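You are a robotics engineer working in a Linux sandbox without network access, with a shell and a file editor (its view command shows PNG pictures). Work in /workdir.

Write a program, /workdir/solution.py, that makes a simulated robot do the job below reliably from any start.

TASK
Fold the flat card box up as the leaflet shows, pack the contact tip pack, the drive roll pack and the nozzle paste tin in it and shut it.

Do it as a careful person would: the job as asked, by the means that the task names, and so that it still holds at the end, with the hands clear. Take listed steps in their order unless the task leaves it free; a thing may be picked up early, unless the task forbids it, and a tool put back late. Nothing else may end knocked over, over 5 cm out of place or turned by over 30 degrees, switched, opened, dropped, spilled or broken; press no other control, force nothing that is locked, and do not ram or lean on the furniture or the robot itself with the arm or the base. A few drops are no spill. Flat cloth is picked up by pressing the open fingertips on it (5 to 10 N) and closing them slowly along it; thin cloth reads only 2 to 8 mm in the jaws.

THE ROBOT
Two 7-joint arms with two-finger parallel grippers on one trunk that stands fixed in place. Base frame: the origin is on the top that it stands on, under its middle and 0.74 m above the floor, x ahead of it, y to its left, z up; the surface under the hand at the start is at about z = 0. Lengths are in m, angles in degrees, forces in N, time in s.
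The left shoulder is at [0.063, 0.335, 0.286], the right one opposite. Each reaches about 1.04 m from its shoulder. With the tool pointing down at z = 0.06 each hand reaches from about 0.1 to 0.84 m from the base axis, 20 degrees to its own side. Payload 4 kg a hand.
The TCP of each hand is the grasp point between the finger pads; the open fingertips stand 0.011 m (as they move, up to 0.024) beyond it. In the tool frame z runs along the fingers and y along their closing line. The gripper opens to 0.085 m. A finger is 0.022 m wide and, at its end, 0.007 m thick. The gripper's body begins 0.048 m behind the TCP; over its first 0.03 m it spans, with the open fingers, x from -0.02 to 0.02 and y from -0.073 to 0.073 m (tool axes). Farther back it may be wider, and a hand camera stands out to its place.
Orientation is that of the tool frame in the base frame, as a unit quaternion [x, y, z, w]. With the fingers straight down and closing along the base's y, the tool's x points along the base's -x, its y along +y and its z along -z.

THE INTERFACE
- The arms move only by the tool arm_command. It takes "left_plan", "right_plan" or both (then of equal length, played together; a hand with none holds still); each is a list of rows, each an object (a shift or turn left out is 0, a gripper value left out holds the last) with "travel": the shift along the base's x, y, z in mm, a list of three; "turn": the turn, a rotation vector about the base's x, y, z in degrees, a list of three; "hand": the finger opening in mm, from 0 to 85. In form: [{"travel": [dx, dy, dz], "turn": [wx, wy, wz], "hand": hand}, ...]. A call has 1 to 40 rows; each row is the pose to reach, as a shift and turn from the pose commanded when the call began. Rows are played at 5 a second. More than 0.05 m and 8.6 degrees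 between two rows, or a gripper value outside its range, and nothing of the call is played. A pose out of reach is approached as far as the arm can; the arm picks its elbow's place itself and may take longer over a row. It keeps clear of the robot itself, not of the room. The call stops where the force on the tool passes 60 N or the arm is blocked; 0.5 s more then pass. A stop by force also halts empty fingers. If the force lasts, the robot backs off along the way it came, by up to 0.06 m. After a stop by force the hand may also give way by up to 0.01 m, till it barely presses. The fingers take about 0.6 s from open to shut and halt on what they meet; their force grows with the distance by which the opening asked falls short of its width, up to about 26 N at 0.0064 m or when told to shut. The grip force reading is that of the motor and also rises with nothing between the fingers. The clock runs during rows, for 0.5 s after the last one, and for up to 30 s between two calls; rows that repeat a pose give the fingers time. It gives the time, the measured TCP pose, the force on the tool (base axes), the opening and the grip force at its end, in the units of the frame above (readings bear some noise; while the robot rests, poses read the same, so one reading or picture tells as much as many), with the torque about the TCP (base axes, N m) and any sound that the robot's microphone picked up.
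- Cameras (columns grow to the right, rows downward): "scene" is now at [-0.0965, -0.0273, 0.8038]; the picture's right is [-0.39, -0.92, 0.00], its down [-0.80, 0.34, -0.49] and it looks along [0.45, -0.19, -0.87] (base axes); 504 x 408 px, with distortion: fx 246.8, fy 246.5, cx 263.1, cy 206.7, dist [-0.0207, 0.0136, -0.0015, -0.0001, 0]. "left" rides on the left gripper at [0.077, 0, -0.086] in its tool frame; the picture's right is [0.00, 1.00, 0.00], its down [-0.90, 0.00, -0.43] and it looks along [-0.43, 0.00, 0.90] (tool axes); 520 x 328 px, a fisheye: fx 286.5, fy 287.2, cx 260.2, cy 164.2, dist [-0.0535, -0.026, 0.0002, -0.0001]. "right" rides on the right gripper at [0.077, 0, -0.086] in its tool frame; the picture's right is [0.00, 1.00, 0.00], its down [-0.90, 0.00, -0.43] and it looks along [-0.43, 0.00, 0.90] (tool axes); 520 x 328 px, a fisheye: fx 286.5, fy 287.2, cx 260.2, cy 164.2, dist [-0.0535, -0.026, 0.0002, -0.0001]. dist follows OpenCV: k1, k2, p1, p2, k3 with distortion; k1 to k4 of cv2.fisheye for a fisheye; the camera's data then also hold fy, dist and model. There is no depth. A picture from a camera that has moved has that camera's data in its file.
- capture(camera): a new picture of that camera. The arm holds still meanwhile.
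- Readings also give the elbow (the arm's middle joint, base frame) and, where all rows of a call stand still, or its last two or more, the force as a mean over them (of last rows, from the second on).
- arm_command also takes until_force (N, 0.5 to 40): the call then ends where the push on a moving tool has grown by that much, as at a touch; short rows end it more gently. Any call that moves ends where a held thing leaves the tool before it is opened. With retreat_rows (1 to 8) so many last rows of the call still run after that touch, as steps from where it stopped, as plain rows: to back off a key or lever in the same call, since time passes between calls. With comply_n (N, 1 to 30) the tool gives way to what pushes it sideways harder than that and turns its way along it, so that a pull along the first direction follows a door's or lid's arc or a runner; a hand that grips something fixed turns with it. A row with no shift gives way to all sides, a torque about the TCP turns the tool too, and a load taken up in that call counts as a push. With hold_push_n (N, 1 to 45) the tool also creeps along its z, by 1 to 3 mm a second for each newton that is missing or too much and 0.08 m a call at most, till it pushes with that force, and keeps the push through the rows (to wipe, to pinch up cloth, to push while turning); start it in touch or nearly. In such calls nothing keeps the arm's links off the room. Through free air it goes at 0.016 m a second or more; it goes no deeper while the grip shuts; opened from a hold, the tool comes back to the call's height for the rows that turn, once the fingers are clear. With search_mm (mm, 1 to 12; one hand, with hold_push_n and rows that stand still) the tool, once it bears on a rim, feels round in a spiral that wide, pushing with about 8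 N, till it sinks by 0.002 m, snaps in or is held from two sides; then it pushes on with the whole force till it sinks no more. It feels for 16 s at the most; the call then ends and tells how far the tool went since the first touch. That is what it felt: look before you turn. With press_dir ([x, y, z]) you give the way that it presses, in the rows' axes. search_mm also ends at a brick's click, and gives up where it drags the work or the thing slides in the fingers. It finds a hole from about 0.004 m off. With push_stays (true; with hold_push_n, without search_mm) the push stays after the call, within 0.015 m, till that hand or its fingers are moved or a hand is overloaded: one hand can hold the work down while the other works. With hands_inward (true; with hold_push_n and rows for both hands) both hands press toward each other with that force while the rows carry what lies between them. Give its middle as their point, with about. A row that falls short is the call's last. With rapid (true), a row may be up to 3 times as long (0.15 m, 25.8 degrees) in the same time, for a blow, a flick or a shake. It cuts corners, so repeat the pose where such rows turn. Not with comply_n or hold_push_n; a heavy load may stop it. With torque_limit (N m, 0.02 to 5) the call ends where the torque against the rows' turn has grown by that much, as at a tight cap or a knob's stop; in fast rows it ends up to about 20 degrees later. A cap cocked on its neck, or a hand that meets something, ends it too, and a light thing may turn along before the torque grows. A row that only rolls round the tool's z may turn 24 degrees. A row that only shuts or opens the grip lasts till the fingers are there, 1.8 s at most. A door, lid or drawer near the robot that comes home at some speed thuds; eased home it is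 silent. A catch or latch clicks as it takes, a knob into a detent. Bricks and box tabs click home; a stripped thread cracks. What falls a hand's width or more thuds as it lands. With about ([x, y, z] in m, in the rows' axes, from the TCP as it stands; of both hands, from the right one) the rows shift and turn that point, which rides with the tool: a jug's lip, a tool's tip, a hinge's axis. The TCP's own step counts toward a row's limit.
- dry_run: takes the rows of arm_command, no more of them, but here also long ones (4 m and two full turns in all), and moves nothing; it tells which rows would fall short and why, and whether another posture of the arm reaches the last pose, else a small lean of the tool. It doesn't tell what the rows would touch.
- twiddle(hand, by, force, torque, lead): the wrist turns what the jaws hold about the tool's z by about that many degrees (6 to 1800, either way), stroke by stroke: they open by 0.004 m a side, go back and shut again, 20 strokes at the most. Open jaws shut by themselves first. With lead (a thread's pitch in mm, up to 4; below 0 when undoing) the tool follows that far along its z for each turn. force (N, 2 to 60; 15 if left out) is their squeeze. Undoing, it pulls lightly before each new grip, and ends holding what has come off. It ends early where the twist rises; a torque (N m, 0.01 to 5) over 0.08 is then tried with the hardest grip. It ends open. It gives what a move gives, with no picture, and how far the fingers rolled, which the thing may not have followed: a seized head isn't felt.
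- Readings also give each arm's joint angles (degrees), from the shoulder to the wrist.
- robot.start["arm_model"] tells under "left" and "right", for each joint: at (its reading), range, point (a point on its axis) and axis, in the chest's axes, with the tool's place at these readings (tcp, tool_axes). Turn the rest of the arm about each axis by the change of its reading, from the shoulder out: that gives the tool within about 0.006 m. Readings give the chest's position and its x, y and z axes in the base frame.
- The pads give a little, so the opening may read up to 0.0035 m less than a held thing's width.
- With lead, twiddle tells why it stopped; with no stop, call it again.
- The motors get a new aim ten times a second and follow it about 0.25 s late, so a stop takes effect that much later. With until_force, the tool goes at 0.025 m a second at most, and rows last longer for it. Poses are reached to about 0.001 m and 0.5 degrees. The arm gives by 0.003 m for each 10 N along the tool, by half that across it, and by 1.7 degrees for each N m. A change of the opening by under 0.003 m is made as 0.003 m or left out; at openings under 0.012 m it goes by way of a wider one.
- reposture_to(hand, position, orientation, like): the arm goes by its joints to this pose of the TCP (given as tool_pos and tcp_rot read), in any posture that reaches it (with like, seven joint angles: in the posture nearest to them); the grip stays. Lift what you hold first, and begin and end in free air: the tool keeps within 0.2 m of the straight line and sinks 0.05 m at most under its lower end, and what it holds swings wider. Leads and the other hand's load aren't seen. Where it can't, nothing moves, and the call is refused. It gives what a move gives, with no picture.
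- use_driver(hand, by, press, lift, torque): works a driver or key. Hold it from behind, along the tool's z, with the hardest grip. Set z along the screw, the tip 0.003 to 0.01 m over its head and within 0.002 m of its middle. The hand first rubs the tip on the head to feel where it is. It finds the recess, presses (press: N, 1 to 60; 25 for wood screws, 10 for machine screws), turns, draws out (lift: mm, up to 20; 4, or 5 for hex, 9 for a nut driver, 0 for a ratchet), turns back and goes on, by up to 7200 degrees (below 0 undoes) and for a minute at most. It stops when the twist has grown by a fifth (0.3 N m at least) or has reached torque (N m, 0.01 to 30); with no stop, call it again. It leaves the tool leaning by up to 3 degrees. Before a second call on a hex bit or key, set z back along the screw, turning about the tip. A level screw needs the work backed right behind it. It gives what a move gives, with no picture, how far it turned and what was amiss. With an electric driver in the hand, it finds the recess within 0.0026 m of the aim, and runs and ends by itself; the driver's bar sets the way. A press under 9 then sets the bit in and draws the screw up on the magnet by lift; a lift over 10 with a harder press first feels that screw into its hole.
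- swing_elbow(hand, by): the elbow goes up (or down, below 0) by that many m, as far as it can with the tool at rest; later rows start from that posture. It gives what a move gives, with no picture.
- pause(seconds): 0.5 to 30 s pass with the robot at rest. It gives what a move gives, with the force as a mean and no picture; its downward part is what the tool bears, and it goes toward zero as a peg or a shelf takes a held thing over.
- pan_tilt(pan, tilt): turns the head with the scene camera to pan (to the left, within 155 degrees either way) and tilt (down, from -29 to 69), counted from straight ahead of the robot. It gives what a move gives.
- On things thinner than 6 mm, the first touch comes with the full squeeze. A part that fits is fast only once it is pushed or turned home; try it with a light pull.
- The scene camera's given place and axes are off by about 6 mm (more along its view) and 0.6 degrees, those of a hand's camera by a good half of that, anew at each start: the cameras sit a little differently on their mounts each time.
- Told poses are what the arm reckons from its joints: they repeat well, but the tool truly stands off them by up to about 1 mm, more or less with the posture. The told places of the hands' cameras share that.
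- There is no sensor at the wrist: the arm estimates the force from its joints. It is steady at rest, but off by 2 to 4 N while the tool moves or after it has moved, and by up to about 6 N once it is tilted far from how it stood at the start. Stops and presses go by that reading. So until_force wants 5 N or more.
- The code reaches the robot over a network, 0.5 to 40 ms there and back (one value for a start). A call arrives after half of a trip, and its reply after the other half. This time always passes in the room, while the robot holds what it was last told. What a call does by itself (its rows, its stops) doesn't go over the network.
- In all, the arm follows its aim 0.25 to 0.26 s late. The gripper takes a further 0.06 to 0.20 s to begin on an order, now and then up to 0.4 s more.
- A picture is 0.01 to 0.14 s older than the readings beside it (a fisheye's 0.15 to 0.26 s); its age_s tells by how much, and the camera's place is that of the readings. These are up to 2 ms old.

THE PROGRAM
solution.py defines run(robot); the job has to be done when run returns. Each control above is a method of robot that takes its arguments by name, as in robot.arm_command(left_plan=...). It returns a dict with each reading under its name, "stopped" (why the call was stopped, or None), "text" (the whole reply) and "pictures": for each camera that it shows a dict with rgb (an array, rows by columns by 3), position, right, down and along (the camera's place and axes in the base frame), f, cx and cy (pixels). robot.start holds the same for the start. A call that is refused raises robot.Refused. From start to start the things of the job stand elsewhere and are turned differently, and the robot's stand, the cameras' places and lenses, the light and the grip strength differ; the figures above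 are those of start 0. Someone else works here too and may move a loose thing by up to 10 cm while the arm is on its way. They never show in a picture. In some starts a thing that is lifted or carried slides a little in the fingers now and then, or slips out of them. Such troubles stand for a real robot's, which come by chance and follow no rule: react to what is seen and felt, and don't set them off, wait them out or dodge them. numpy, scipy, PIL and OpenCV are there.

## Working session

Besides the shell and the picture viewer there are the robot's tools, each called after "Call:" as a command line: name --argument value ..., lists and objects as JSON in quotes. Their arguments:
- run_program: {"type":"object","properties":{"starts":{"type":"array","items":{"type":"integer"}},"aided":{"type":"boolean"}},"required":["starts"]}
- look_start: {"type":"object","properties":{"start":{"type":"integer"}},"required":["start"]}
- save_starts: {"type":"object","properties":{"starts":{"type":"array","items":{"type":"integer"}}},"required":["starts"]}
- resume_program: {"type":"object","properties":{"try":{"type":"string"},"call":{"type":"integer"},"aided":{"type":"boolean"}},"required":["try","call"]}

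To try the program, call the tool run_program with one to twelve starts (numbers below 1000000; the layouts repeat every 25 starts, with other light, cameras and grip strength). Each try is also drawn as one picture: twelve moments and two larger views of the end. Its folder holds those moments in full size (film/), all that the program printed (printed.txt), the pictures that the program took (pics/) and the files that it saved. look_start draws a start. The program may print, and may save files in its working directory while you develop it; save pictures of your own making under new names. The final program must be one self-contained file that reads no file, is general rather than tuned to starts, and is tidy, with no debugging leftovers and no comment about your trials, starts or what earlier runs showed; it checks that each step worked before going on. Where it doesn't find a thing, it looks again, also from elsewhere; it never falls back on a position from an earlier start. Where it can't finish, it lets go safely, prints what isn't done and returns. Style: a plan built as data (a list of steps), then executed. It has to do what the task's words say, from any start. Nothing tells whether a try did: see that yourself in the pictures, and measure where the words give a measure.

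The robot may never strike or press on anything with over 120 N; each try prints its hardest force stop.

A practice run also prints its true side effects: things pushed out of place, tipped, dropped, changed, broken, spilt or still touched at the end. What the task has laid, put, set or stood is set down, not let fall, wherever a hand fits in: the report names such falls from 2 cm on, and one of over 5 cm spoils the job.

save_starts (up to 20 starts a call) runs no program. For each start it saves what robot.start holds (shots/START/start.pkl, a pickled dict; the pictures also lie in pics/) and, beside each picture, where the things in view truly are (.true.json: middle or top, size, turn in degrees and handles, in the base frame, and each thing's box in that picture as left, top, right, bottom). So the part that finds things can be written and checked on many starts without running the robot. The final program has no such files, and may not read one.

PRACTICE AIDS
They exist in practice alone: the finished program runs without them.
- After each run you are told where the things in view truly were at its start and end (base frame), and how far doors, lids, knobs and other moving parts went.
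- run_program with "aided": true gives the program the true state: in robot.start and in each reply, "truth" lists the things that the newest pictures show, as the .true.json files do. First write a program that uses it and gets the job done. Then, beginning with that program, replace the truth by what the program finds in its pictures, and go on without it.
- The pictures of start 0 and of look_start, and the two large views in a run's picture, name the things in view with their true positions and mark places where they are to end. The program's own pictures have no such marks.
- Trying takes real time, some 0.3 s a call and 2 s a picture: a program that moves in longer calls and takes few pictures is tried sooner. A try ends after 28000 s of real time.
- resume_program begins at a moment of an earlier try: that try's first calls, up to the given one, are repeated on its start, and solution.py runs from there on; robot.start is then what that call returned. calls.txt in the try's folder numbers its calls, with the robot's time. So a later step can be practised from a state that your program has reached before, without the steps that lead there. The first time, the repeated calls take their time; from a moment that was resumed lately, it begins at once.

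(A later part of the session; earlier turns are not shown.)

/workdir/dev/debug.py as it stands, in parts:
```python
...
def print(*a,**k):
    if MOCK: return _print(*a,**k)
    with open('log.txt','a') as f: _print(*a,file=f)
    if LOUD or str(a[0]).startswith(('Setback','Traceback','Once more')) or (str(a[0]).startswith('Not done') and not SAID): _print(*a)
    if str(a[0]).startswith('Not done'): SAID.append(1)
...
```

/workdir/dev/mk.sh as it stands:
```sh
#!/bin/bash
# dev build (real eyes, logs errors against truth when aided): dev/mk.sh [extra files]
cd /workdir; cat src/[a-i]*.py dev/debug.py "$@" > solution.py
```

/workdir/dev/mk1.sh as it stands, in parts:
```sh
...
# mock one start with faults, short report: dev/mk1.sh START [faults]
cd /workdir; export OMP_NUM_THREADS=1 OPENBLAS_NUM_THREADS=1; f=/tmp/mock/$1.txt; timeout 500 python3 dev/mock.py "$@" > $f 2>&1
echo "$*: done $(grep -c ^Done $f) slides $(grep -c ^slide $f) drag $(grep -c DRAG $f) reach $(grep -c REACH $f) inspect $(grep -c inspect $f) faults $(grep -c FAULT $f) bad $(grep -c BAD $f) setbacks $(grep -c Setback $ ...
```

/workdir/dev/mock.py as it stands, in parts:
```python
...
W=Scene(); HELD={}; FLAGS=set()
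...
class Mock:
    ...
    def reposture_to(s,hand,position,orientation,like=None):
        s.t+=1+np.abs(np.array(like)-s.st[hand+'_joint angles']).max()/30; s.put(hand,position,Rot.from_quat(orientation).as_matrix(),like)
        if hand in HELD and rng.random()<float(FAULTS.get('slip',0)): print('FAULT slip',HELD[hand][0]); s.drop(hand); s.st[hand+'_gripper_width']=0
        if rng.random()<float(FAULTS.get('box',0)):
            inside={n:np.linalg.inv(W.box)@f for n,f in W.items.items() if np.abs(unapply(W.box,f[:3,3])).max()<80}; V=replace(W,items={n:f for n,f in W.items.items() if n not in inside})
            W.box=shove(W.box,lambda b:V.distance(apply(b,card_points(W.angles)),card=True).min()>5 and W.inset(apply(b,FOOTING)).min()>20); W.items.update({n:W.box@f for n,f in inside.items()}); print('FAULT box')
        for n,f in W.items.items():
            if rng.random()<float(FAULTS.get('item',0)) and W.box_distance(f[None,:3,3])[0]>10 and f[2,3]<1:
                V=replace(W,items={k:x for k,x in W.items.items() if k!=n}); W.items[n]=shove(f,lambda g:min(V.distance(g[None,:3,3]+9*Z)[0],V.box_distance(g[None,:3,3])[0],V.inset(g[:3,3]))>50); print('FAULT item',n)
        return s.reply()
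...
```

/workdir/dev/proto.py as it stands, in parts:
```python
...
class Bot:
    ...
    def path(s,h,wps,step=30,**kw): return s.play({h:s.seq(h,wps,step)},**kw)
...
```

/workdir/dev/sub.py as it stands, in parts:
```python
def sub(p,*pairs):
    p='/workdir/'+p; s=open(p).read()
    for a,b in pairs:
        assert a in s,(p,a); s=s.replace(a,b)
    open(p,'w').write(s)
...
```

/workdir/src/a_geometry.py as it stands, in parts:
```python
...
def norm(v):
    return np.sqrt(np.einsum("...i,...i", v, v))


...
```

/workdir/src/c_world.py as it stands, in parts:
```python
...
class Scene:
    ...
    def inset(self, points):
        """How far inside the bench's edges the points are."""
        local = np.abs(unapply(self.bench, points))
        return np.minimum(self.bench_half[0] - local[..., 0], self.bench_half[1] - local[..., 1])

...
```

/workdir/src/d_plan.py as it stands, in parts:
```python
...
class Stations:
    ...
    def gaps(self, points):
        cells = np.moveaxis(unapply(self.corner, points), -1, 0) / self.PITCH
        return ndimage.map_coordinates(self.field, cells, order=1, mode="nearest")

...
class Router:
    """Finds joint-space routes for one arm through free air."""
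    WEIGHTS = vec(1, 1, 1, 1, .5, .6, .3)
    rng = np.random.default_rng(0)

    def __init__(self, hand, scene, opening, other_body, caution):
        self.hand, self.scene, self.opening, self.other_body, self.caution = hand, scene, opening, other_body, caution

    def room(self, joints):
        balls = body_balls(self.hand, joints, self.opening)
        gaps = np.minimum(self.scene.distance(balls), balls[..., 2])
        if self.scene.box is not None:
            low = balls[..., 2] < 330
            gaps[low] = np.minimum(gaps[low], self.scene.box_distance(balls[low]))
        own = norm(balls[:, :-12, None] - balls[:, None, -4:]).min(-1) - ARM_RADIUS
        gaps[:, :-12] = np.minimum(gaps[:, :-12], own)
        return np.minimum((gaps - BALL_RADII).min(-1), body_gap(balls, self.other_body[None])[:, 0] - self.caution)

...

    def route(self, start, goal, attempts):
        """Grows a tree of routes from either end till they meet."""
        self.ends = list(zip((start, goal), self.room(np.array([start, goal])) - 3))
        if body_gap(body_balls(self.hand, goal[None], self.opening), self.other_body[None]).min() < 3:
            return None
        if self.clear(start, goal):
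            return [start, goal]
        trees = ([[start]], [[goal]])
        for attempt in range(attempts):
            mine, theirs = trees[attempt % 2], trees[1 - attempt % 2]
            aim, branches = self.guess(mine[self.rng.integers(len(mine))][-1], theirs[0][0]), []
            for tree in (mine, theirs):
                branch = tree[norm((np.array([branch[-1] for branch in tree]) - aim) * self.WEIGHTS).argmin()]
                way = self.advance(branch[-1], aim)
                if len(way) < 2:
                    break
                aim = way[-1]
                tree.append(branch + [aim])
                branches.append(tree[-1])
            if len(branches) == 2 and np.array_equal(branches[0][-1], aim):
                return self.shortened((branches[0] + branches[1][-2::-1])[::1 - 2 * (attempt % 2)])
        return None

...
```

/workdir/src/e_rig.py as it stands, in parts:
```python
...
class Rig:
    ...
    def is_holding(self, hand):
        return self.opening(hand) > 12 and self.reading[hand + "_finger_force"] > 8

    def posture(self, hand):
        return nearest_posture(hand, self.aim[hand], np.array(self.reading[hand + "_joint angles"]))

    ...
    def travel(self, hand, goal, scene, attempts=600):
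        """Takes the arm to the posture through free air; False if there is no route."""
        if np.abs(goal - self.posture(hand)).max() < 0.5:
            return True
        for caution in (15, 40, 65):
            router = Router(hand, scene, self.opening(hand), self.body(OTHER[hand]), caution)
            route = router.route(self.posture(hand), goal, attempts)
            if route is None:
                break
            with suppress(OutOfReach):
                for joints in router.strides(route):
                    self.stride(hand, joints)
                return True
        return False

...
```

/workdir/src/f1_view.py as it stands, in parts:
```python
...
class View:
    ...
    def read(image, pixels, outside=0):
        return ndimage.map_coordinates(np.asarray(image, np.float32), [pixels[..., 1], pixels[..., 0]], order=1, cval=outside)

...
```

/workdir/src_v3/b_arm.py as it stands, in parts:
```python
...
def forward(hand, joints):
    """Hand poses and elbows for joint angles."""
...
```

```bash
cd /workdir; grep -n "wing" /tmp/mock/1.txt | tail -2; awk '/Done: fold the lid.s (left|right) wing/{n++} n>=2' /tmp/mock/1.txt | grep -v "stride\|  look" | cut -c1-150 | head -120
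```

```text
170:Done: fold the lid's left wing
184:  look 83 t898 LOST 1x3 m0.28 sd1.0 err [ 4.7 98.5] -0.0 back 6(6) c-2 lid 10(10) c6 flap 65(64) c2 Rwing 94(94) c0 Lwing 91(93) c2
Done: fold the lid's left wing
   at 838.8 cpu 47
choice pack the contact tip pack 1.01 right [195.8 295.7   3. ] [ 0.  0. -1.]
  items 79 con 0.5/-0
FAULT slip contact tip pack
FAULT item contact tip pack
Setback: the contact tip pack slipped out of the fingers
  items 81 con 0.6/-1
choice pack the contact tip pack 0.85 right [165.1 343.5   5.3] [-0.2  0.1 -1. ]
Once more: pack the contact tip pack
  items 82 con 0.4/-1
FAULT box
FAULT slip contact tip pack
Setback: the box is not where it was
FAULT item nozzle paste tin
  items 86 con 1.6/-0
slide left 0.92 [-22.  66.] -18 pinch
choice pack the contact tip pack 1.01 left [193.3 -72.8   3. ] [ 0.  0. -1.]
Once more: pack the contact tip pack
  items 89 con 1.6/-1
Setback: the contact tip pack is not where it was
choice set the contact tip pack aside 0.56 left [199.2  -1.9   3. ] [ 0.  0. -1.]
FAULT item drive roll pack
  items 90 con 1.9/1
   placed 62.0 [0. 0. 0.] [ 0.   0.  -1.5]
Done: set the contact tip pack aside
   at 956.2 cpu 58
choice pack the contact tip pack 0.91 left [-62.3 582.6   3. ] [ 0.  0. -1.]
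Once more: pack the contact tip pack
  items 91 con 0.6/-1
FAULT slip contact tip pack
Setback: the contact tip pack slipped out of the fingers
FAULT item drive roll pack
FAULT item contact tip pack
Setback: the contact tip pack is nowhere to be seen
FAULT box
FAULT item drive roll pack
Setback: the contact tip pack is nowhere to be seen
FAULT box
FAULT item drive roll pack
FAULT item nozzle paste tin
FAULT item drive roll pack
Setback: the contact tip pack is nowhere to be seen
FAULT item nozzle paste tin
Setback: the contact tip pack is nowhere to be seen
FAULT item nozzle paste tin
FAULT item contact tip pack
FAULT box
FAULT item contact tip pack
FAULT box
Setback: the contact tip pack is nowhere to be seen
FAULT item drive roll pack
FAULT box
FAULT item contact tip pack
Setback: the contact tip pack is nowhere to be seen
Not done: pack the contact tip pack
Not done: pack the drive roll pack
Not done: pack the nozzle paste tin
Not done: shut the lid and tuck it in
mock ok 1348 calls 1466 s; cpu 75 inside 0
```

```bash
cd /workdir; export OMP_NUM_THREADS=1 OPENBLAS_NUM_THREADS=1; python3 - <<'E'
import sys; sys.path.insert(0,'dev')
from sub import *
sub('src/d_plan.py',('''    rng = np.random.default_rng(0)

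    def __init__(self, hand, scene, opening, other_body, caution):
        self.hand, self.scene, self.opening, self.other_body, self.caution = hand, scene, opening, other_body, caution
''','''    rng = np.random.default_rng(0)

    def __init__(self, hand, scene, opening, other_body, caution):
        self.hand, self.scene, self.opening, self.other_body, self.caution = hand, scene, opening, other_body, caution
        self.over_bench = False
'''),
('''        own = norm(''','''        if self.over_bench:
            gaps[:, 0] = np.minimum(gaps[:, 0], self.scene.inset(balls[:, 0]))
        own = norm('''),
('''    def route(self, start, goal, attempts):
        """Grows a tree of routes from either end till they meet."""
''','''    def route(self, start, goal, attempts, over_bench=False):
        """Grows a tree of routes from either end till they meet."""
        self.over_bench = over_bench
'''))
sub('src/e_rig.py',('''        """Takes the arm to the posture through free air; False if there is no route."""''',
'''        """Takes the arm to the posture through free air, a laden hand over the bench if it can; False if there is no route."""'''),
('''            route = router.route(self.posture(hand), goal, attempts)
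''','''            route = self.is_holding(hand) and router.route(self.posture(hand), goal, 500, over_bench=True)
            route = route or router.route(self.posture(hand), goal, attempts)
'''))
s=open('dev/mock.py').read()
s=s.replace("        s.t+=1+np.abs(np.array(like)","        if hand in HELD: P=forward(hand,np.linspace(s.st[hand+'_joint angles'],like,12))[0][:,:3,3]; print('   carry inset',W.inset(P).min().round(),'top',P[:,2].max().round())\n        s.t+=1+np.abs(np.array(like)"); open('dev/mock.py','w').write(s)
E
dev/mk.sh; time dev/allmock.sh "0 1 6 9 12 16 13 17 18 20 22 24" ; for n in 0 1 6 9 12 16 13 17 18 20 22 24; do echo -n "$n: "; grep "carry inset" /tmp/mock/$n.txt | awk '{printf "%d/%d ", $3,$5}'; echo; done
```

```text
1: done 16 slides 9 drag 1 reach 0 inspect 2 faults 0 bad 0 setbacks 0 |  |  mock ok 696 calls 867 s; cpu 42 inside 3
0: done 19 slides 12 drag 1 reach 0 inspect 2 faults 0 bad 0 setbacks 0 |  |  mock ok 778 calls 938 s; cpu 44 inside 3
6: done 16 slides 8 drag 0 reach 0 inspect 2 faults 0 bad 0 setbacks 1 |  |  mock ok 685 calls 861 s; cpu 42 inside 3
9: done 16 slides 12 drag 1 reach 0 inspect 1 faults 0 bad 0 setbacks 0 |  |  mock ok 746 calls 943 s; cpu 47 inside 3
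12: done 16 slides 5 drag 0 reach 1 inspect 1 faults 0 bad 0 setbacks 0 |  |  mock ok 645 calls 793 s; cpu 41 inside 3
16: done 16 slides 10 drag 0 reach 0 inspect 0 faults 0 bad 0 setbacks 0 |  |  mock ok 708 calls 892 s; cpu 39 inside 3
13: done 17 slides 7 drag 0 reach 0 inspect 3 faults 0 bad 0 setbacks 0 |  |  mock ok 731 calls 910 s; cpu 45 inside 3
17: done 16 slides 10 drag 1 reach 0 inspect 4 faults 0 bad 0 setbacks 1 |  |  mock ok 706 calls 852 s; cpu 43 inside 3
18: done 16 slides 11 drag 0 reach 0 inspect 1 faults 0 bad 0 setbacks 0 |  |  mock ok 718 calls 880 s; cpu 50 inside 3
20: done 16 slides 10 drag 1 reach 0 inspect 1 faults 0 bad 0 setbacks 0 |  |  mock ok 714 calls 882 s; cpu 49 inside 3
22: done 16 slides 10 drag 0 reach 0 inspect 1 faults 0 bad 0 setbacks 0 |  |  mock ok 670 calls 811 s; cpu 48 inside 3
24: done 16 slides 12 drag 0 reach 0 inspect 3 faults 0 bad 0 setbacks 0 |  |  mock ok 754 calls 916 s; cpu 58 inside 3
0: 106/84 166/85 146/87 168/92 105/99 110/130 172/130 164/90 
1: 46/94 43/94 43/90 53/105 56/109 39/109 30/106 27/91 90/328 66/328 74/212 
6: 116/133 247/133 311/109 181/142 276/142 22/192 254/192 274/116 
9: 57/88 57/88 191/87 153/88 119/88 32/104 44/134 79/134 66/86 
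12: 45/92 208/92 113/87 248/87 23/91 227/91 
16: 85/134 80/134 80/100 80/244 27/244 82/124 82/126 92/126 
13: 170/403 202/403 253/395 52/88 39/88 56/87 253/241 253/333 136/333 62/197 44/87 
17: 24/88 84/88 84/88 164/88 42/88 
18: 73/184 70/184 41/120 41/128 27/128 23/106 217/286 196/286 184/282 80/273 
20: 40/140 69/140 45/109 45/160 51/180 49/187 42/187 51/209 55/209 
22: 71/90 62/91 186/91 
24: 124/127 290/127 281/113 150/88 110/92 
real	4m43.285s
user	9m0.507s
sys	0m7.194s
```

```bash
cd /workdir; export OMP_NUM_THREADS=1 OPENBLAS_NUM_THREADS=1; python3 - <<'E'
import sys; sys.path.insert(0,'dev')
from sub import *
sub('src/d_plan.py',('''gaps[:, 0] = np.minimum(gaps[:, 0], self.scene.inset(balls[:, 0]))''','''gaps[:, 0] = np.min([gaps[:, 0], self.scene.inset(balls[:, 0]), 280 - balls[:, 0, 2]], 0)'''))
sub('src/e_rig.py',('''"""Takes the arm to the posture through free air, a laden hand over the bench if it can; False if there is no route."""''','''"""Takes the arm to the posture through free air, a laden hand low over the bench if it can; False if there is no route."""'''))
E
grep -B4 -A4 "Setback\|REACH" /tmp/mock/{6,17,12}.txt | cut -c1-200
```

```text
/tmp/mock/6.txt-Done: fold the lid's right wing
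/tmp/mock/6.txt-   at 694.8 cpu 36
/tmp/mock/6.txt-choice pack the contact tip pack 0.75 right [ 444.1 -609.1    5.3] [-0.2  0.1 -1. ]
/tmp/mock/6.txt-  items 53 con 0.6/-1
/tmp/mock/6.txt:Setback: the contact tip pack is not where it was
/tmp/mock/6.txt-choice pack the contact tip pack 0.75 right [ 444.9 -632.     5.3] [ 0.1  0.2 -1. ]
/tmp/mock/6.txt-Once more: pack the contact tip pack
/tmp/mock/6.txt-  items 54 con 1.0/-1
/tmp/mock/6.txt-   carry inset 116.0 top 133.0
--
/tmp/mock/17.txt-   at 254.2 cpu 16
/tmp/mock/17.txt-slide left 0.92 [  0. -22.] 27 pinch
/tmp/mock/17.txt-  look 24 t264 1x1 m0.96 sd1.0 err [ 0.1 -0.2] 0.0
/tmp/mock/17.txt-  look 25 t272 1x1 m0.98 sd1.1 err [0.1 0. ] 0.1
/tmp/mock/17.txt:Setback: the box cannot be slid to its place
/tmp/mock/17.txt-choice fold the right back ear in 0.76 right [140.5 115.3  16.3] [-0.3 -0.4 -0.9] hold [-50.  -45.    4.5] [-0.1 -0.1 -1. ]
/tmp/mock/17.txt-  look 26 t280 1x1 m0.98 sd0.9 err [0.1 0.1] -0.0
/tmp/mock/17.txt-  look 27 t300 1x1 m0.98 sd0.9 err [ 0.1 -0. ] -0.0 Rbear 88(90) c1?
/tmp/mock/17.txt-   inspect Rbear
--
/tmp/mock/12.txt:REACH 460 right [ 0.2 -0.3  0.8] 2
/tmp/mock/12.txt-  items 0 dri 20.5/-17 noz 14.7/0
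/tmp/mock/12.txt-  look 1 t2 4x1 m0.98 sd5.8 err [1.3 0.9] 0.1
/tmp/mock/12.txt-  look 2 t13 1x1 m0.98 sd3.2 err [1.4 1.6] 0.1
/tmp/mock/12.txt-  look 3 t22 1x1 m0.98 sd1.3 err [-0.1 -0. ] -0.0
```

```bash
cd /workdir; dev/mk.sh
```

```text
(no output)
```

Call:
run_program --starts '[10234,7156,2026,1000,212,213,214,215,216,217,218,219]' --aided true

```text
start 10234: the program ran to its end; ended at 1219 s after 807 calls; force stops 0; side effects: none; picture: runs/097_start10234/film.png
truly, at the start (base frame, m): flat card box middle [0.184, -0.057, 0.002], turned -174.0 degrees; contact tip pack middle [0.215, 0.224, 0.009], turned -176.0 degrees; flat card box inside top [0.184, -0.059, 0.003], turned -174.0 degrees; drive roll pack middle [0.036, 0.155, 0.009], turned 165.0 degrees; nozzle paste tin middle [0.269, 0.147, 0.01], turned -27.0 degrees; flat card box left side middle [0.297, -0.045, 0.002], turned to -0.0 degrees (shut 90.0, open 0.0); flat card box left front ear middle [0.285, 0.057, 0.002], turned to -0.0 degrees (shut 90.0, open 0.0); flat card box left back ear middle [0.308, -0.147, 0.002], turned to 0.0 degrees (shut 90.0, open 0.0); flat card box front wall middle [0.173, 0.045, 0.002], turned to -0.0 degrees (shut 90.0, open 0.0); flat card box back wall middle [0.195, -0.16, 0.002], turned to -0.0 degrees (shut 90.0, open 0.0); flat card box left lid wing middle [0.308, -0.249, 0.002], turned to 0.0 degrees (shut 90.0, open 0.0); flat card box wall top middle [0.17, 0.075, 0.002], turned to -0.0 degrees (shut 90.0, open 0.0); flat card box inner wall middle [0.167, 0.104, 0.002], turned to -0.0 degrees (shut 90.0, open 0.0); flat card box lid middle [0.206, -0.257, 0.002], turned to 0.0 degrees (shut 90.0, open 0.0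)
truly, at the end (base frame, m): flat card box middle [0.223, 0.018, 0.002], turned 177.0 degrees; flat card box left lid wing middle [0.304, 0.01, 0.034], turned to 92.5 degrees (shut 90.0, open 0.0); flat card box left side middle [0.309, 0.014, 0.028], turned to 90.4 degrees (shut 90.0, open 0.0); flat card box wall top middle [0.227, 0.091, 0.055], turned to 82.6 degrees (shut 90.0, open 0.0); flat card box lid middle [0.223, 0.011, 0.054], turned to 92.8 degrees (shut 90.0, open 0.0); flat card box front wall middle [0.227, 0.094, 0.028], turned to 89.5 degrees (shut 90.0, open 0.0); flat card box inner wall middle [0.227, 0.087, 0.029], turned to 96.5 degrees (shut 90.0, open 0.0); flat card box lid flap middle [0.226, 0.083, 0.031], turned to 87.0 degrees (shut 90.0, open 0.0); flat card box back wall middle [0.219, -0.06, 0.028], turned to 87.7 degrees (shut 90.0, open 0.0); flat card box right side middle [0.137, 0.022, 0.028], turned to 91.0 degrees (shut 90.0, open 0.0)
truly, parts that move: flat card box left side turns from 90 (shut) to 0 (open) degrees: -0 at the start, -0 to 158.7 on the way, 90.4 at the end; flat card box left front ear turns from 90 (shut) to 0 (open) degrees: -0 at the start, -71.2 to 172 on the way, 89.6 at the end; flat card box left back ear turns from 90 (shut) to 0 (open) degrees: 0 at the start, -71.1 to 172 on the way, 91.5 at the end; flat card box front wall turns from 90 (shut) to 0 (open) degrees: -0 at the start, -0.2 to 90.5 on the way, 89.5 at the end; flat card box back wall turns from 90 (shut) to 0 (open) degrees: -0 at the start, -0.4 to 90.5 on the way, 87.7 at the end; flat card box left lid wing turns from 90 (shut) to 0 (open) degrees: 0 at the start, 0 to 158.6 on the way, 92.5 at the end; flat card box wall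 top turns from 90 (shut) to 0 (open) degrees: -0 at the start, -0.1 to 98.4 on the way, 82.6 at the end; flat card box inner wall turns from 90 (shut) to 0 (open) degrees: -0 at the start, -0 to 108.7 on the way, 96.5 at the end
Setback: the box cannot be slid to its place
Setback: the fingers did not close on the nozzle paste tin
Once more: pack the nozzle paste tin

start 7156: the program ran to its end; ended at 994 s after 685 calls; force stops 0; side effects: none; picture: runs/097_start7156/film.png
truly, at the start (base frame, m): flat card box middle [0.294, -0.431, 0.002], turned 17.0 degrees; contact tip pack middle [0.444, -0.634, 0.009], turned -123.0 degrees; flat card box inside top [0.294, -0.43, 0.003], turned 17.0 degrees; drive roll pack middle [0.516, -0.5, 0.009], turned -87.0 degrees; nozzle paste tin middle [0.558, -0.682, 0.01], turned -128.0 degrees; leaflet middle [0.455, -0.09, 0.133], turned -63.0 degrees; flat card box front wall middle [0.325, -0.53, 0.002], turned to -0.0 degrees (shut 90.0, open 0.0); flat card box wall top middle [0.333, -0.559, 0.002], turned to -0.0 degrees (shut 90.0, open 0.0); flat card box inner wall middle [0.342, -0.587, 0.002], turned to -0.0 degrees (shut 90.0, open 0.0); flat card box right front ear middle [0.432, -0.496, 0.002], turned to -0.0 degrees (shut 90.0, open 0.0); flat card box left front ear middle [0.216, -0.563, 0.002], turned to -0.0 degrees (shut 90.0, open 0.0); flat card box right side middle [0.402, -0.398, 0.002], turned to -0.0 degrees (shut 90.0, open 0.0); flat card box left side middle [0.186, -0.465, 0.002], turned to -0.0 degrees (shut 90.0, open 0.0); flat card box right lid wing middle [0.332, -0.206, 0.002], turned to 0.0 degrees (shut 90.0, open 0.0); flat card box back wall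 middle [0.264, -0.333, 0.002], turned to -0.0 degrees (shut 90.0, open 0.0); flat card box right back ear middle [0.372, -0.3, 0.002], turned to 0.0 degrees (shut 90.0, open 0.0)
truly, at the end (base frame, m): flat card box inside top [0.305, -0.318, 0.003], turned 35.0 degrees; leaflet middle [0.455, -0.09, 0.133], turned -63.0 degrees; flat card box back wall middle [0.261, -0.256, 0.028], turned to 87.8 degrees (shut 90.0, open 0.0); flat card box right lid wing middle [0.37, -0.27, 0.031], turned to 92.7 degrees (shut 90.0, open 0.0); flat card box lid middle [0.302, -0.314, 0.052], turned to 94.5 degrees (shut 90.0, open 0.0); flat card box right side middle [0.376, -0.27, 0.028], turned to 90.7 degrees (shut 90.0, open 0.0); flat card box wall top middle [0.348, -0.38, 0.055], turned to 80.6 degrees (shut 90.0, open 0.0)
truly, parts that move: flat card box front wall turns from 90 (shut) to 0 (open) degrees: -0 at the start, -0.2 to 90.5 on the way, 89.6 at the end; flat card box wall top turns from 90 (shut) to 0 (open) degrees: -0 at the start, -0 to 98.5 on the way, 80.6 at the end; flat card box inner wall turns from 90 (shut) to 0 (open) degrees: -0 at the start, -0 to 108.1 on the way, 98.5 at the end; flat card box right front ear turns from 90 (shut) to 0 (open) degrees: -0 at the start, -71.1 to 172 on the way, 89.6 at the end; flat card box left front ear turns from 90 (shut) to 0 (open) degrees: -0 at the start, -77.5 to 172 on the way, 89.6 at the end; flat card box right side turns from 90 (shut) to 0 (open) degrees: -0 at the start, -0 to 158.7 on the way, 90.7 at the end; flat card box left side turns from 90 (shut) to 0 (open) degrees: -0 at the start, -0 to 160.7 on the way, 91.2 at the end; flat card box right lid wing turns from 90 (shut)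 to 0 (open) degrees: 0 at the start, 0 to 158.4 on the way, 92.7 at the end
Setback: the contact tip pack is not where it was
Once more: pack the contact tip pack

start 2026: the program ran to its end; ended at 1238 s after 824 calls; force stops 0; side effects: none; picture: runs/097_start2026/film.png
truly, at the start (base frame, m): flat card box middle [0.166, 0.147, 0.002], turned 174.0 degrees; contact tip pack middle [0.255, 0.374, 0.009], turned -73.0 degrees; flat card box inside top [0.166, 0.146, 0.003], turned 174.0 degrees; drive roll pack middle [0.205, 0.482, 0.009], turned -174.0 degrees; nozzle paste tin middle [0.211, 0.615, 0.01], turned 180.0 degrees; flat card box left back ear middle [0.268, 0.034, 0.002], turned to 0.0 degrees (shut 90.0, open 0.0); flat card box left side middle [0.278, 0.136, 0.002], turned to -0.0 degrees (shut 90.0, open 0.0); flat card box left lid wing middle [0.247, -0.066, 0.002], turned to 0.0 degrees (shut 90.0, open 0.0); flat card box left front ear middle [0.288, 0.238, 0.002], turned to -0.0 degrees (shut 90.0, open 0.0); flat card box back wall middle [0.155, 0.045, 0.002], turned to -0.0 degrees (shut 90.0, open 0.0); flat card box lid middle [0.145, -0.053, 0.002], turned to 0.0 degrees (shut 90.0, open 0.0); flat card box front wall middle [0.176, 0.25, 0.002], turned to -0.0 degrees (shut 90.0, open 0.0); flat card box wall top middle [0.179, 0.28, 0.002], turned to -0.0 degrees (shut 90.0, open 0.0); flat card box lid flap middle [0.136, -0.146, 0.002], turned to 0.0 degrees (shut 90.0, open 0.0); flat card box inner wall middle [0.182, 0.309, 0.002], turned to -0.0 degrees (shut 90.0, open 0.0); flat card box right back ear middle [0.043, 0.057, 0.002], turned to 0.0 degrees (shut 90.0, open 0.0)
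truly, at the end (base frame, m): flat card box middle [0.231, -0.014, 0.002], turned 179.0 degrees; flat card box wall top middle [0.231, 0.06, 0.055], turned to 80.2 degrees (shut 90.0, open 0.0); flat card box front wall middle [0.231, 0.063, 0.028], turned to 89.6 degrees (shut 90.0, open 0.0); flat card box inner wall middle [0.231, 0.056, 0.03], turned to 98.9 degrees (shut 90.0, open 0.0); flat card box lid flap middle [0.231, 0.051, 0.032], turned to 87.3 degrees (shut 90.0, open 0.0); flat card box left side middle [0.317, -0.015, 0.028], turned to 90.5 degrees (shut 90.0, open 0.0); flat card box lid middle [0.231, -0.021, 0.054], turned to 92.4 degrees (shut 90.0, open 0.0); flat card box back wall middle [0.23, -0.092, 0.028], turned to 87.7 degrees (shut 90.0, open 0.0); flat card box right lid wing middle [0.15, -0.017, 0.034], turned to 92.9 degrees (shut 90.0, open 0.0); flat card box right side middle [0.144, -0.013, 0.028], turned to 90.3 degrees (shut 90.0, open 0.0)
truly, parts that move: flat card box left back ear turns from 90 (shut) to 0 (open) degrees: 0 at the start, -72.6 to 172.1 on the way, 90.5 at the end; flat card box left side turns from 90 (shut) to 0 (open) degrees: -0 at the start, -0 to 159.2 on the way, 90.5 at the end; flat card box left lid wing turns from 90 (shut) to 0 (open) degrees: 0 at the start, 0 to 159 on the way, 92.6 at the end; flat card box left front ear turns from 90 (shut) to 0 (open) degrees: -0 at the start, -72.7 to 172.1 on the way, 89.6 at the end; flat card box back wall turns from 90 (shut) to 0 (open) degrees: -0 at the start, -0.3 to 90.5 on the way, 87.7 at the end; flat card box lid turns from 90 (shut) to 0 (open) degrees: 0 at the start, -0.3 to 92.5 on the way, 92.4 at the end; flat card box front wall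 turns from 90 (shut) to 0 (open) degrees: -0 at the start, -0.1 to 90.5 on the way, 89.6 at the end; flat card box wall top turns from 90 (shut) to 0 (open) degrees: -0 at the start, -0 to 95 on the way, 80.2 at the end
Setback: the arm stopped (right hand): the held thing left the tool; the commanded pose is now the measured one
Once more: pack the contact tip pack
Setback: the arm stopped (right hand): the held thing left the tool; the commanded pose is now the measured one
Once more: pack the contact tip pack
Setback: the arm stopped (right hand): the held thing left the tool; the commanded pose is now the measured one
Once more: pack the contact tip pack
Setback: the arm stopped (right hand): the held thing left the tool; the commanded pose is now the measured one
Once more: pack the contact tip pack

start 1000: the program ran to its end; ended at 1207 s after 799 calls; force stops 0; side effects: none; picture: runs/097_start1000/film.png
truly, at the start (base frame, m): flat card box middle [0.186, -0.211, 0.002], turned 45.0 degrees; contact tip pack middle [0.438, -0.366, 0.009], turned -162.0 degrees; flat card box inside top [0.184, -0.21, 0.003], turned 45.0 degrees; drive roll pack middle [0.445, -0.519, 0.009], turned 74.0 degrees; nozzle paste tin middle [0.328, -0.471, 0.01], turned 32.0 degrees; leaflet middle [0.347, -0.036, 0.133], turned -48.0 degrees; flat card box inner wall middle [0.3, -0.327, 0.002], turned to -0.0 degrees (shut 90.0, open 0.0); flat card box wall top middle [0.279, -0.306, 0.002], turned to -0.0 degrees (shut 90.0, open 0.0); flat card box right side middle [0.266, -0.132, 0.002], turned to -0.0 degrees (shut 90.0, open 0.0); flat card box right front ear middle [0.338, -0.205, 0.002], turned to -0.0 degrees (shut 90.0,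 open 0.0); flat card box front wall middle [0.258, -0.285, 0.002], turned to -0.0 degrees (shut 90.0, open 0.0); flat card box right back ear middle [0.194, -0.059, 0.002], turned to 0.0 degrees (shut 90.0, open 0.0); flat card box left front ear middle [0.178, -0.364, 0.002], turned to -0.0 degrees (shut 90.0, open 0.0); flat card box right lid wing middle [0.114, 0.006, 0.002], turned to 0.0 degrees (shut 90.0, open 0.0); flat card box back wall middle [0.113, -0.138, 0.002], turned to -0.0 degrees (shut 90.0, open 0.0)
truly, at the end (base frame, m): flat card box middle [0.324, -0.343, 0.002], turned -128.0 degrees; leaflet middle [0.347, -0.036, 0.133], turned -48.0 degrees; flat card box wall top middle [0.266, -0.298, 0.055], turned to 80.9 degrees (shut 90.0, open 0.0); flat card box left side middle [0.377, -0.275, 0.028], turned to 90.2 degrees (shut 90.0, open 0.0); flat card box front wall middle [0.263, -0.296, 0.028], turned to 89.5 degrees (shut 90.0, open 0.0); flat card box lid flap middle [0.272, -0.303, 0.032], turned to 87.2 degrees (shut 90.0, open 0.0); flat card box lid middle [0.329, -0.348, 0.054], turned to 92.6 degrees (shut 90.0, open 0.0); flat card box back wall middle [0.385, -0.391, 0.028], turned to 87.7 degrees (shut 90.0, open 0.0); flat card box right side middle [0.271, -0.411, 0.028], turned to 91.1 degrees (shut 90.0, open 0.0)
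truly, parts that move: flat card box inner wall turns from 90 (shut) to 0 (open) degrees: -0 at the start, -0 to 106.9 on the way, 98.3 at the end; flat card box wall top turns from 90 (shut) to 0 (open) degrees: -0 at the start, -0.1 to 96.9 on the way, 80.9 at the end; flat card box right side turns from 90 (shut) to 0 (open) degrees: -0 at the start, -0 to 160.2 on the way, 91.1 at the end; flat card box right front ear turns from 90 (shut) to 0 (open) degrees: -0 at the start, -75.8 to 172.1 on the way, 89.6 at the end; flat card box front wall turns from 90 (shut) to 0 (open) degrees: -0 at the start, -0.1 to 90.5 on the way, 89.5 at the end; flat card box right back ear turns from 90 (shut) to 0 (open) degrees: 0 at the start, -75.8 to 172.1 on the way, 90.5 at the end; flat card box left front ear turns from 90 (shut) to 0 (open) degrees: -0 at the start, -72.8 to 172.1 on the way, 89.6 at the end; flat card box right lid wing turns from 90 (shut) to 0 (open) degrees: 0 at the start, 0 to 159 on the way, 93 at the end
Setback: the drive roll pack is not where it was
Setback: the arm stopped (right hand): the held thing left the tool; the commanded pose is now the measured one
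Once more: set the contact tip pack aside
Once more: set the drive roll pack aside

start 212: the program ran to its end; ended at 1013 s after 677 calls; force stops 0; side effects: none; picture: runs/097_start212/film.png
truly, at the start (base frame, m): flat card box middle [0.281, -0.35, 0.002], turned 39.0 degrees; contact tip pack middle [0.43, -0.714, 0.009], turned -146.0 degrees; flat card box inside top [0.28, -0.348, 0.003], turned 39.0 degrees; drive roll pack middle [0.393, -0.583, 0.009], turned -179.0 degrees; nozzle paste tin middle [0.612, -0.625, 0.01], turned -98.0 degrees; leaflet middle [0.491, -0.062, 0.133], turned -47.0 degrees; flat card box inner wall middle [0.384, -0.476, 0.002], turned to -0.0 degrees (shut 90.0, open 0.0); flat card box wall top middle [0.365, -0.453, 0.002], turned to -0.0 degrees (shut 90.0, open 0.0); flat card box left front ear middle [0.258, -0.5, 0.002], turned to -0.0 degrees (shut 90.0, open 0.0); flat card box front wall middle [0.346, -0.43, 0.002], turned to -0.0 degrees (shut 90.0, open 0.0); flat card box right back ear middle [0.305, -0.199, 0.002], turned to 0.0 degrees (shut 90.0, open 0.0); flat card box right side middle [0.369, -0.278, 0.002], turned to -0.0 degrees (shut 90.0, open 0.0); flat card box right front ear middle [0.434, -0.358, 0.002], turned to -0.0 degrees (shut 90.0, open 0.0); flat card box right lid wing middle [0.232, -0.126, 0.002], turned to 0.0 degrees (shut 90.0, open 0.0); flat card box left side middle [0.193, -0.421, 0.002], turned to -0.0 degrees (shut 90.0, open 0.0)
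truly, at the end (base frame, m): leaflet middle [0.491, -0.062, 0.133], turned -47.0 degrees; flat card box back wall middle [0.274, -0.252, 0.028], turned to 87.8 degrees (shut 90.0, open 0.0); flat card box lid middle [0.31, -0.313, 0.053], turned to 93.6 degrees (shut 90.0, open 0.0); flat card box right lid wing middle [0.381, -0.274, 0.032], turned to 92.5 degrees (shut 90.0, open 0.0); flat card box right side middle [0.388, -0.275, 0.028], turned to 90.8 degrees (shut 90.0, open 0.0)
truly, parts that move: flat card box inner wall turns from 90 (shut) to 0 (open) degrees: -0 at the start, -0 to 108.5 on the way, 98.2 at the end; flat card box wall top turns from 90 (shut) to 0 (open) degrees: -0 at the start, -0 to 98.5 on the way, 80.9 at the end; flat card box left front ear turns from 90 (shut) to 0 (open) degrees: -0 at the start, -71.3 to 172.1 on the way, 89.6 at the end; flat card box front wall turns from 90 (shut) to 0 (open) degrees: -0 at the start, -0.2 to 90.5 on the way, 89.5 at the end; flat card box right back ear turns from 90 (shut) to 0 (open) degrees: 0 at the start, -76.5 to 172 on the way, 90.6 at the end; flat card box right side turns from 90 (shut) to 0 (open) degrees: -0 at the start, -0 to 160.4 on the way, 90.8 at the end; flat card box right front ear turns from 90 (shut) to 0 (open) degrees: -0 at the start, -76.6 to 172.1 on the way, 89.6 at the end; flat card box right lid wing turns from 90 (shut) to 0 (open) degrees: 0 at the start, 0 to 158 on the way, 92.5 at the end

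start 213: the program ran to its end; ended at 1168 s after 775 calls; force stops 0; side effects: none; picture: runs/097_start213/film.png
truly, at the start (base frame, m): flat card box middle [0.085, -0.167, 0.002], turned -177.0 degrees; contact tip pack middle [0.155, 0.272, 0.009], turned 142.0 degrees; flat card box inside top [0.085, -0.168, 0.003], turned -177.0 degrees; drive roll pack middle [0.246, 0.243, 0.009], turned -83.0 degrees; nozzle paste tin middle [0.131, 0.107, 0.01], turned -119.0 degrees; flat card box left front ear middle [0.193, -0.059, 0.002], turned to -0.0 degrees (shut 90.0, open 0.0); flat card box left side middle [0.198, -0.161, 0.002], turned to -0.0 degrees (shut 90.0, open 0.0); flat card box inner wall middle [0.077, -0.004, 0.002], turned to -0.0 degrees (shut 90.0, open 0.0); flat card box wall top middle [0.078, -0.034, 0.002], turned to -0.0 degrees (shut 90.0, open 0.0); flat card box front wall middle [0.08, -0.063, 0.002], turned to -0.0 degrees (shut 90.0, open 0.0); flat card box left back ear middle [0.203, -0.263, 0.002], turned to 0.0 degrees (shut 90.0, open 0.0)
truly, at the end (base frame, m): flat card box middle [0.157, -0.496, 0.002], turned 110.0 degrees; flat card box back wall middle [0.083, -0.523, 0.028], turned to 87.7 degrees (shut 90.0, open 0.0); flat card box left lid wing middle [0.18, -0.574, 0.034], turned to 92.3 degrees (shut 90.0, open 0.0); flat card box left side middle [0.186, -0.578, 0.028], turned to 90.1 degrees (shut 90.0, open 0.0); flat card box lid middle [0.15, -0.499, 0.054], turned to 92.6 degrees (shut 90.0, open 0.0); flat card box wall top middle [0.226, -0.472, 0.055], turned to 81.2 degrees (shut 90.0, open 0.0); flat card box lid flap middle [0.218, -0.474, 0.032], turned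 to 87.2 degrees (shut 90.0, open 0.0); flat card box inner wall middle [0.222, -0.473, 0.029], turned to 97.9 degrees (shut 90.0, open 0.0); flat card box right side middle [0.127, -0.415, 0.028], turned to 90.5 degrees (shut 90.0, open 0.0); flat card box front wall middle [0.229, -0.47, 0.028], turned to 89.5 degrees (shut 90.0, open 0.0)
truly, parts that move: flat card box left front ear turns from 90 (shut) to 0 (open) degrees: -0 at the start, -72.9 to 172 on the way, 89.6 at the end; flat card box left side turns from 90 (shut) to 0 (open) degrees: -0 at the start, -0 to 159.3 on the way, 90.1 at the end; flat card box inner wall turns from 90 (shut) to 0 (open) degrees: -0 at the start, -0 to 108.7 on the way, 97.9 at the end; flat card box wall top turns from 90 (shut) to 0 (open) degrees: -0 at the start, -0 to 96.8 on the way, 81.2 at the end; flat card box front wall turns from 90 (shut) to 0 (open) degrees: -0 at the start, -0 to 90.5 on the way, 89.5 at the end; flat card box left back ear turns from 90 (shut) to 0 (open) degrees: 0 at the start, -72.8 to 172 on the way, 91.9 at the end; flat card box left lid wing turns from 90 (shut) to 0 (open) degrees: 0 at the start, 0 to 157.8 on the way, 92.3 at the end; flat card box lid flap turns from 90 (shut) to 0 (open) degrees: 0 at the start, -21.3 to 118.9 on the way, 87.2 at the end
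Setback: the arm stopped (right hand): the held thing left the tool; the commanded pose is now the measured one
Once more: pack the nozzle paste tin

start 214: the program ran to its end; ended at 1007 s after 668 calls; force stops 0; side effects: none; picture: runs/097_start214/film.png
truly, at the start (base frame, m): flat card box middle [0.301, -0.362, 0.002], turned 66.0 degrees; contact tip pack middle [0.337, -0.615, 0.009], turned 99.0 degrees; flat card box inside top [0.299, -0.362, 0.003], turned 66.0 degrees; drive roll pack middle [0.418, -0.551, 0.009], turned 99.0 degrees; nozzle paste tin middle [0.485, -0.642, 0.01], turned -180.0 degrees; leaflet middle [0.561, -0.154, 0.133], turned -33.0 degrees; flat card box left front ear middle [0.349, -0.507, 0.002], turned to -0.0 degrees (shut 90.0, open 0.0); flat card box right back ear middle [0.253, -0.218, 0.002], turned to 0.0 degrees (shut 90.0, open 0.0); flat card box right side middle [0.347, -0.259, 0.002], turned to -0.0 degrees (shut 90.0, open 0.0); flat card box inner wall middle [0.45, -0.428, 0.002], turned to -0.0 degrees (shut 90.0, open 0.0); flat card box wall top middle [0.423, -0.416, 0.002], turned to -0.0 degrees (shut 90.0, open 0.0); flat card box front wall middle [0.396, -0.404, 0.002], turned to -0.0 degrees (shut 90.0, open 0.0); flat card box left side middle [0.256, -0.466, 0.002], turned to -0.0 degrees (shut 90.0, open 0.0); flat card box right front ear middle [0.44, -0.3, 0.002], turned to -0.0 degrees (shut 90.0, open 0.0); flat card box right lid wing middle [0.155, -0.187, 0.002], turned to 0.0 degrees (shut 90.0, open 0.0); flat card box back wall middle [0.206, -0.321, 0.002], turned to -0.0 degrees (shut 90.0, open 0.0)
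truly, at the end (base frame, m): leaflet middle [0.561, -0.154, 0.133], turned -33.0 degrees; flat card box left side middle [0.29, -0.391, 0.028], turned to 91.1 degrees (shut 90.0, open 0.0); flat card box left lid wing middle [0.29, -0.385, 0.032], turned to 92.2 degrees (shut 90.0, open 0.0); flat card box wall top middle [0.403, -0.377, 0.055], turned to 78.9 degrees (shut 90.0, open 0.0); flat card box front wall middle [0.405, -0.38, 0.028], turned to 89.6 degrees (shut 90.0, open 0.0); flat card box inner wall middle [0.4, -0.375, 0.03], turned to 100.2 degrees (shut 90.0, open 0.0); flat card box lid middle [0.343, -0.323, 0.052], turned to 94.1 degrees (shut 90.0, open 0.0)
truly, parts that move: flat card box left front ear turns from 90 (shut) to 0 (open) degrees: -0 at the start, -73 to 172.1 on the way, 89.6 at the end; flat card box right back ear turns from 90 (shut) to 0 (open) degrees: 0 at the start, -74.9 to 172 on the way, 91.6 at the end; flat card box right side turns from 90 (shut) to 0 (open) degrees: -0 at the start, -0 to 159.9 on the way, 89.9 at the end; flat card box inner wall turns from 90 (shut) to 0 (open) degrees: -0 at the start, -0 to 109.5 on the way, 100.2 at the end; flat card box wall top turns from 90 (shut) to 0 (open) degrees: -0 at the start, -0 to 89 on the way, 78.9 at the end; flat card box front wall turns from 90 (shut) to 0 (open) degrees: -0 at the start, -0.1 to 90.5 on the way, 89.6 at the end; flat card box left side turns from 90 (shut) to 0 (open) degrees: -0 at the start, -0 to 159.3 on the way, 91.1 at the end; flat card box right front ear turns from 90 (shut) to 0 (open) degrees: -0 at the start, -75 to 172.1 on the way, 89.6 at the end
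Setback: the contact tip pack is not where it was
Once more: pack the contact tip pack

start 215: the program ran to its end; ended at 966 s after 658 calls; force stops 0; side effects: none; picture: runs/097_start215/film.png
truly, at the start (base frame, m): flat card box middle [0.293, -0.336, 0.002], turned 67.0 degrees; contact tip pack middle [0.39, -0.644, 0.009], turned -110.0 degrees; flat card box inside top [0.292, -0.335, 0.003], turned 67.0 degrees; drive roll pack middle [0.484, -0.592, 0.009], turned 177.0 degrees; nozzle paste tin middle [0.279, -0.549, 0.01], turned 110.0 degrees; leaflet middle [0.516, -0.125, 0.133], turned -53.0 degrees; flat card box left front ear middle [0.344, -0.48, 0.002], turned to -0.0 degrees (shut 90.0, open 0.0); flat card box right side middle [0.337, -0.232, 0.002], turned to -0.0 degrees (shut 90.0, open 0.0); flat card box right back ear middle [0.243, -0.192, 0.002], turned to 0.0 degrees (shut 90.0, open 0.0); flat card box inner wall middle [0.443, -0.399, 0.002], turned to -0.0 degrees (shut 90.0, open 0.0); flat card box wall top middle [0.416, -0.388, 0.002], turned to -0.0 degrees (shut 90.0, open 0.0); flat card box right front ear middle [0.431, -0.272, 0.002], turned to -0.0 degrees (shut 90.0, open 0.0); flat card box front wall middle [0.388, -0.376, 0.002], turned to -0.0 degrees (shut 90.0, open 0.0); flat card box right lid wing middle [0.144, -0.162, 0.002], turned to 0.0 degrees (shut 90.0, open 0.0); flat card box left side middle [0.249, -0.44, 0.002], turned to -0.0 degrees (shut 90.0, open 0.0); flat card box back wall middle [0.198, -0.296, 0.002], turned to -0.0 degrees (shut 90.0, open 0.0)
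truly, at the end (base frame, m): flat card box inside top [0.337, -0.263, 0.003], turned 39.0 degrees; flat card box wall top middle [0.385, -0.321, 0.055], turned to 78.8 degrees (shut 90.0, open 0.0); flat card box left side middle [0.272, -0.319, 0.028], turned to 90.8 degrees (shut 90.0, open 0.0); flat card box front wall middle [0.387, -0.323, 0.028], turned to 89.6 degrees (shut 90.0, open 0.0); flat card box inner wall middle [0.383, -0.318, 0.03], turned to 100.3 degrees (shut 90.0, open 0.0); flat card box lid flap middle [0.38, -0.314, 0.027], turned to 85.5 degrees (shut 90.0, open 0.0); flat card box lid middle [0.334, -0.259, 0.052], turned to 94.3 degrees (shut 90.0, open 0.0); leaflet middle [0.516, -0.125, 0.133], turned -53.0 degrees; flat card box back wall middle [0.289, -0.204, 0.028], turned to 87.8 degrees (shut 90.0, open 0.0); flat card box right lid wing middle [0.398, -0.209, 0.031], turned to 93.1 degrees (shut 90.0, open 0.0); flat card box right side middle [0.405, -0.209, 0.028], turned to 89.7 degrees (shut 90.0, open 0.0)
truly, parts that move: flat card box left front ear turns from 90 (shut) to 0 (open) degrees: -0 at the start, -74.2 to 172.1 on the way, 89.6 at the end; flat card box right side turns from 90 (shut) to 0 (open) degrees: -0 at the start, -0 to 159.6 on the way, 89.7 at the end; flat card box right back ear turns from 90 (shut) to 0 (open) degrees: 0 at the start, -74 to 172.1 on the way, 90.4 at the end; flat card box inner wall turns from 90 (shut) to 0 (open) degrees: -0 at the start, -0 to 110.3 on the way, 100.3 at the end; flat card box wall top turns from 90 (shut) to 0 (open) degrees: -0 at the start, -0 to 91.7 on the way, 78.8 at the end; flat card box right front ear turns from 90 (shut) to 0 (open) degrees: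 -0 at the start, -74.1 to 172.1 on the way, 89.6 at the end; flat card box front wall turns from 90 (shut) to 0 (open) degrees: -0 at the start, -0.1 to 90.6 on the way, 89.6 at the end; flat card box right lid wing turns from 90 (shut) to 0 (open) degrees: 0 at the start, 0 to 159.3 on the way, 93.1 at the end

start 216: the program ran to its end; ended at 1308 s after 825 calls; force stops 0; side effects: none; picture: runs/097_start216/film.png
truly, at the start (base frame, m): flat card box middle [0.12, -0.17, 0.002], turned -163.0 degrees; contact tip pack middle [0.213, 0.136, 0.009], turned -141.0 degrees; flat card box inside top [0.121, -0.172, 0.003], turned -163.0 degrees; drive roll pack middle [0.135, 0.139, 0.009], turned -85.0 degrees; nozzle paste tin middle [0.174, 0.324, 0.01], turned -31.0 degrees; flat card box left back ear middle [0.258, -0.236, 0.002], turned to 0.0 degrees (shut 90.0, open 0.0); flat card box left side middle [0.229, -0.138, 0.002], turned to -0.0 degrees (shut 90.0, open 0.0); flat card box left lid wing middle [0.277, -0.337, 0.002], turned to 0.0 degrees (shut 90.0, open 0.0); flat card box left front ear middle [0.199, -0.04, 0.002], turned to -0.0 degrees (shut 90.0, open 0.0); flat card box back wall middle [0.15, -0.269, 0.002], turned to -0.0 degrees (shut 90.0, open 0.0); flat card box lid middle [0.178, -0.363, 0.002], turned to 0.0 degrees (shut 90.0, open 0.0)
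truly, at the end (base frame, m): flat card box inside top [0.181, 0.134, 0.003], turned -64.0 degrees; flat card box right back ear middle [0.27, 0.114, 0.028], turned to 90.3 degrees (shut 90.0, open 0.0); flat card box right lid wing middle [0.218, 0.062, 0.034], turned to 92.2 degrees (shut 90.0, open 0.0); flat card box right side middle [0.217, 0.055, 0.028], turned to 90.1 degrees (shut 90.0, open 0.0); flat card box back wall middle [0.249, 0.167, 0.028], turned to 87.7 degrees (shut 90.0, open 0.0); flat card box lid middle [0.186, 0.136, 0.054], turned to 92.5 degrees (shut 90.0, open 0.0); flat card box wall top middle [0.113, 0.101, 0.055], turned to 81.8 degrees (shut 90.0, open 0.0); flat card box lid flap middle [0.121, 0.104, 0.032], turned to 87.3 degrees (shut 90.0, open 0.0); flat card box inner wall middle [0.117, 0.102, 0.029], turned to 97.3 degrees (shut 90.0, open 0.0); flat card box front wall middle [0.11, 0.099, 0.028], turned to 89.5 degrees (shut 90.0, open 0.0); flat card box left lid wing middle [0.147, 0.208, 0.034], turned to 91.8 degrees (shut 90.0, open 0.0); flat card box left side middle [0.141, 0.21, 0.028], turned to 90.7 degrees (shut 90.0, open 0.0)
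truly, parts that move: flat card box left back ear turns from 90 (shut) to 0 (open) degrees: 0 at the start, -72.2 to 172 on the way, 91.6 at the end; flat card box left side turns from 90 (shut) to 0 (open) degrees: -0 at the start, -0 to 159.1 on the way, 90.7 at the end; flat card box left lid wing turns from 90 (shut) to 0 (open) degrees: 0 at the start, 0 to 158.5 on the way, 91.8 at the end; flat card box left front ear turns from 90 (shut) to 0 (open) degrees: -0 at the start, -72.3 to 172 on the way, 89.6 at the end; flat card box back wall turns from 90 (shut) to 0 (open) degrees: -0 at the start, -0.8 to 90.5 on the way, 87.7 at the end; flat card box lid turns from 90 (shut) to 0 (open) degrees: 0 at the start, -1.2 to 92.5 on the way, 92.5 at the end; flat card box lid flap turns from 90 (shut) to 0 (open) degrees: 0 at the start, -20.1 to 118.8 on the way, 87.3 at the end; flat card box right lid wing turns from 90 (shut) to 0 (open) degrees: 0 at the start, 0 to 158.1 on the way, 92.2 at the end
Setback: the box is not where it was
Once more: fold the lid's right wing

start 217: the program ran to its end; ended at 1294 s after 831 calls; force stops 0; side effects: none; picture: runs/097_start217/film.png
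truly, at the start (base frame, m): flat card box middle [0.172, -0.17, 0.002], turned 162.0 degrees; contact tip pack middle [0.203, 0.308, 0.009], turned 42.0 degrees; flat card box inside top [0.171, -0.171, 0.003], turned 162.0 degrees; drive roll pack middle [0.208, 0.163, 0.009], turned -157.0 degrees; nozzle paste tin middle [0.037, 0.095, 0.01], turned -129.0 degrees; flat card box left front ear middle [0.311, -0.108, 0.002], turned to -0.0 degrees (shut 90.0, open 0.0); flat card box inner wall middle [0.223, -0.015, 0.002], turned to -0.0 degrees (shut 90.0, open 0.0); flat card box wall top middle [0.214, -0.043, 0.002], turned to -0.0 degrees (shut 90.0, open 0.0); flat card box front wall middle [0.204, -0.072, 0.002], turned to -0.0 degrees (shut 90.0, open 0.0); flat card box left side middle [0.279, -0.206, 0.002], turned to -0.0 degrees (shut 90.0, open 0.0); flat card box right front ear middle [0.097, -0.037, 0.002], turned to -0.0 degrees (shut 90.0, open 0.0); flat card box left back ear middle [0.246, -0.303, 0.002], turned to 0.0 degrees (shut 90.0, open 0.0); flat card box right side middle [0.064, -0.134, 0.002], turned to -0.0 degrees (shut 90.0, open 0.0); flat card box back wall middle [0.139, -0.268, 0.002], turned to -0.0 degrees (shut 90.0, open 0.0)
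truly, at the end (base frame, m): flat card box middle [0.232, 0.015, 0.002], turned 179.0 degrees; flat card box left lid wing middle [0.312, 0.01, 0.034], turned to 93.1 degrees (shut 90.0, open 0.0); flat card box left side middle [0.318, 0.013, 0.028], turned to 90.5 degrees (shut 90.0, open 0.0); flat card box wall top middle [0.233, 0.089, 0.055], turned to 80.9 degrees (shut 90.0, open 0.0); flat card box lid middle [0.231, 0.008, 0.054], turned to 92.4 degrees (shut 90.0, open 0.0); flat card box front wall middle [0.233, 0.092, 0.028], turned to 89.5 degrees (shut 90.0, open 0.0); flat card box inner wall middle [0.233, 0.085, 0.029], turned to 98.2 degrees (shut 90.0, open 0.0); flat card box lid flap middle [0.233, 0.08, 0.032], turned to 87.4 degrees (shut 90.0, open 0.0); flat card box back wall middle [0.23, -0.062, 0.028], turned to 87.7 degrees (shut 90.0, open 0.0); flat card box right lid wing middle [0.151, 0.013, 0.034], turned to 93.0 degrees (shut 90.0, open 0.0); flat card box right side middle [0.145, 0.017, 0.028], turned to 90.0 degrees (shut 90.0, open 0.0)
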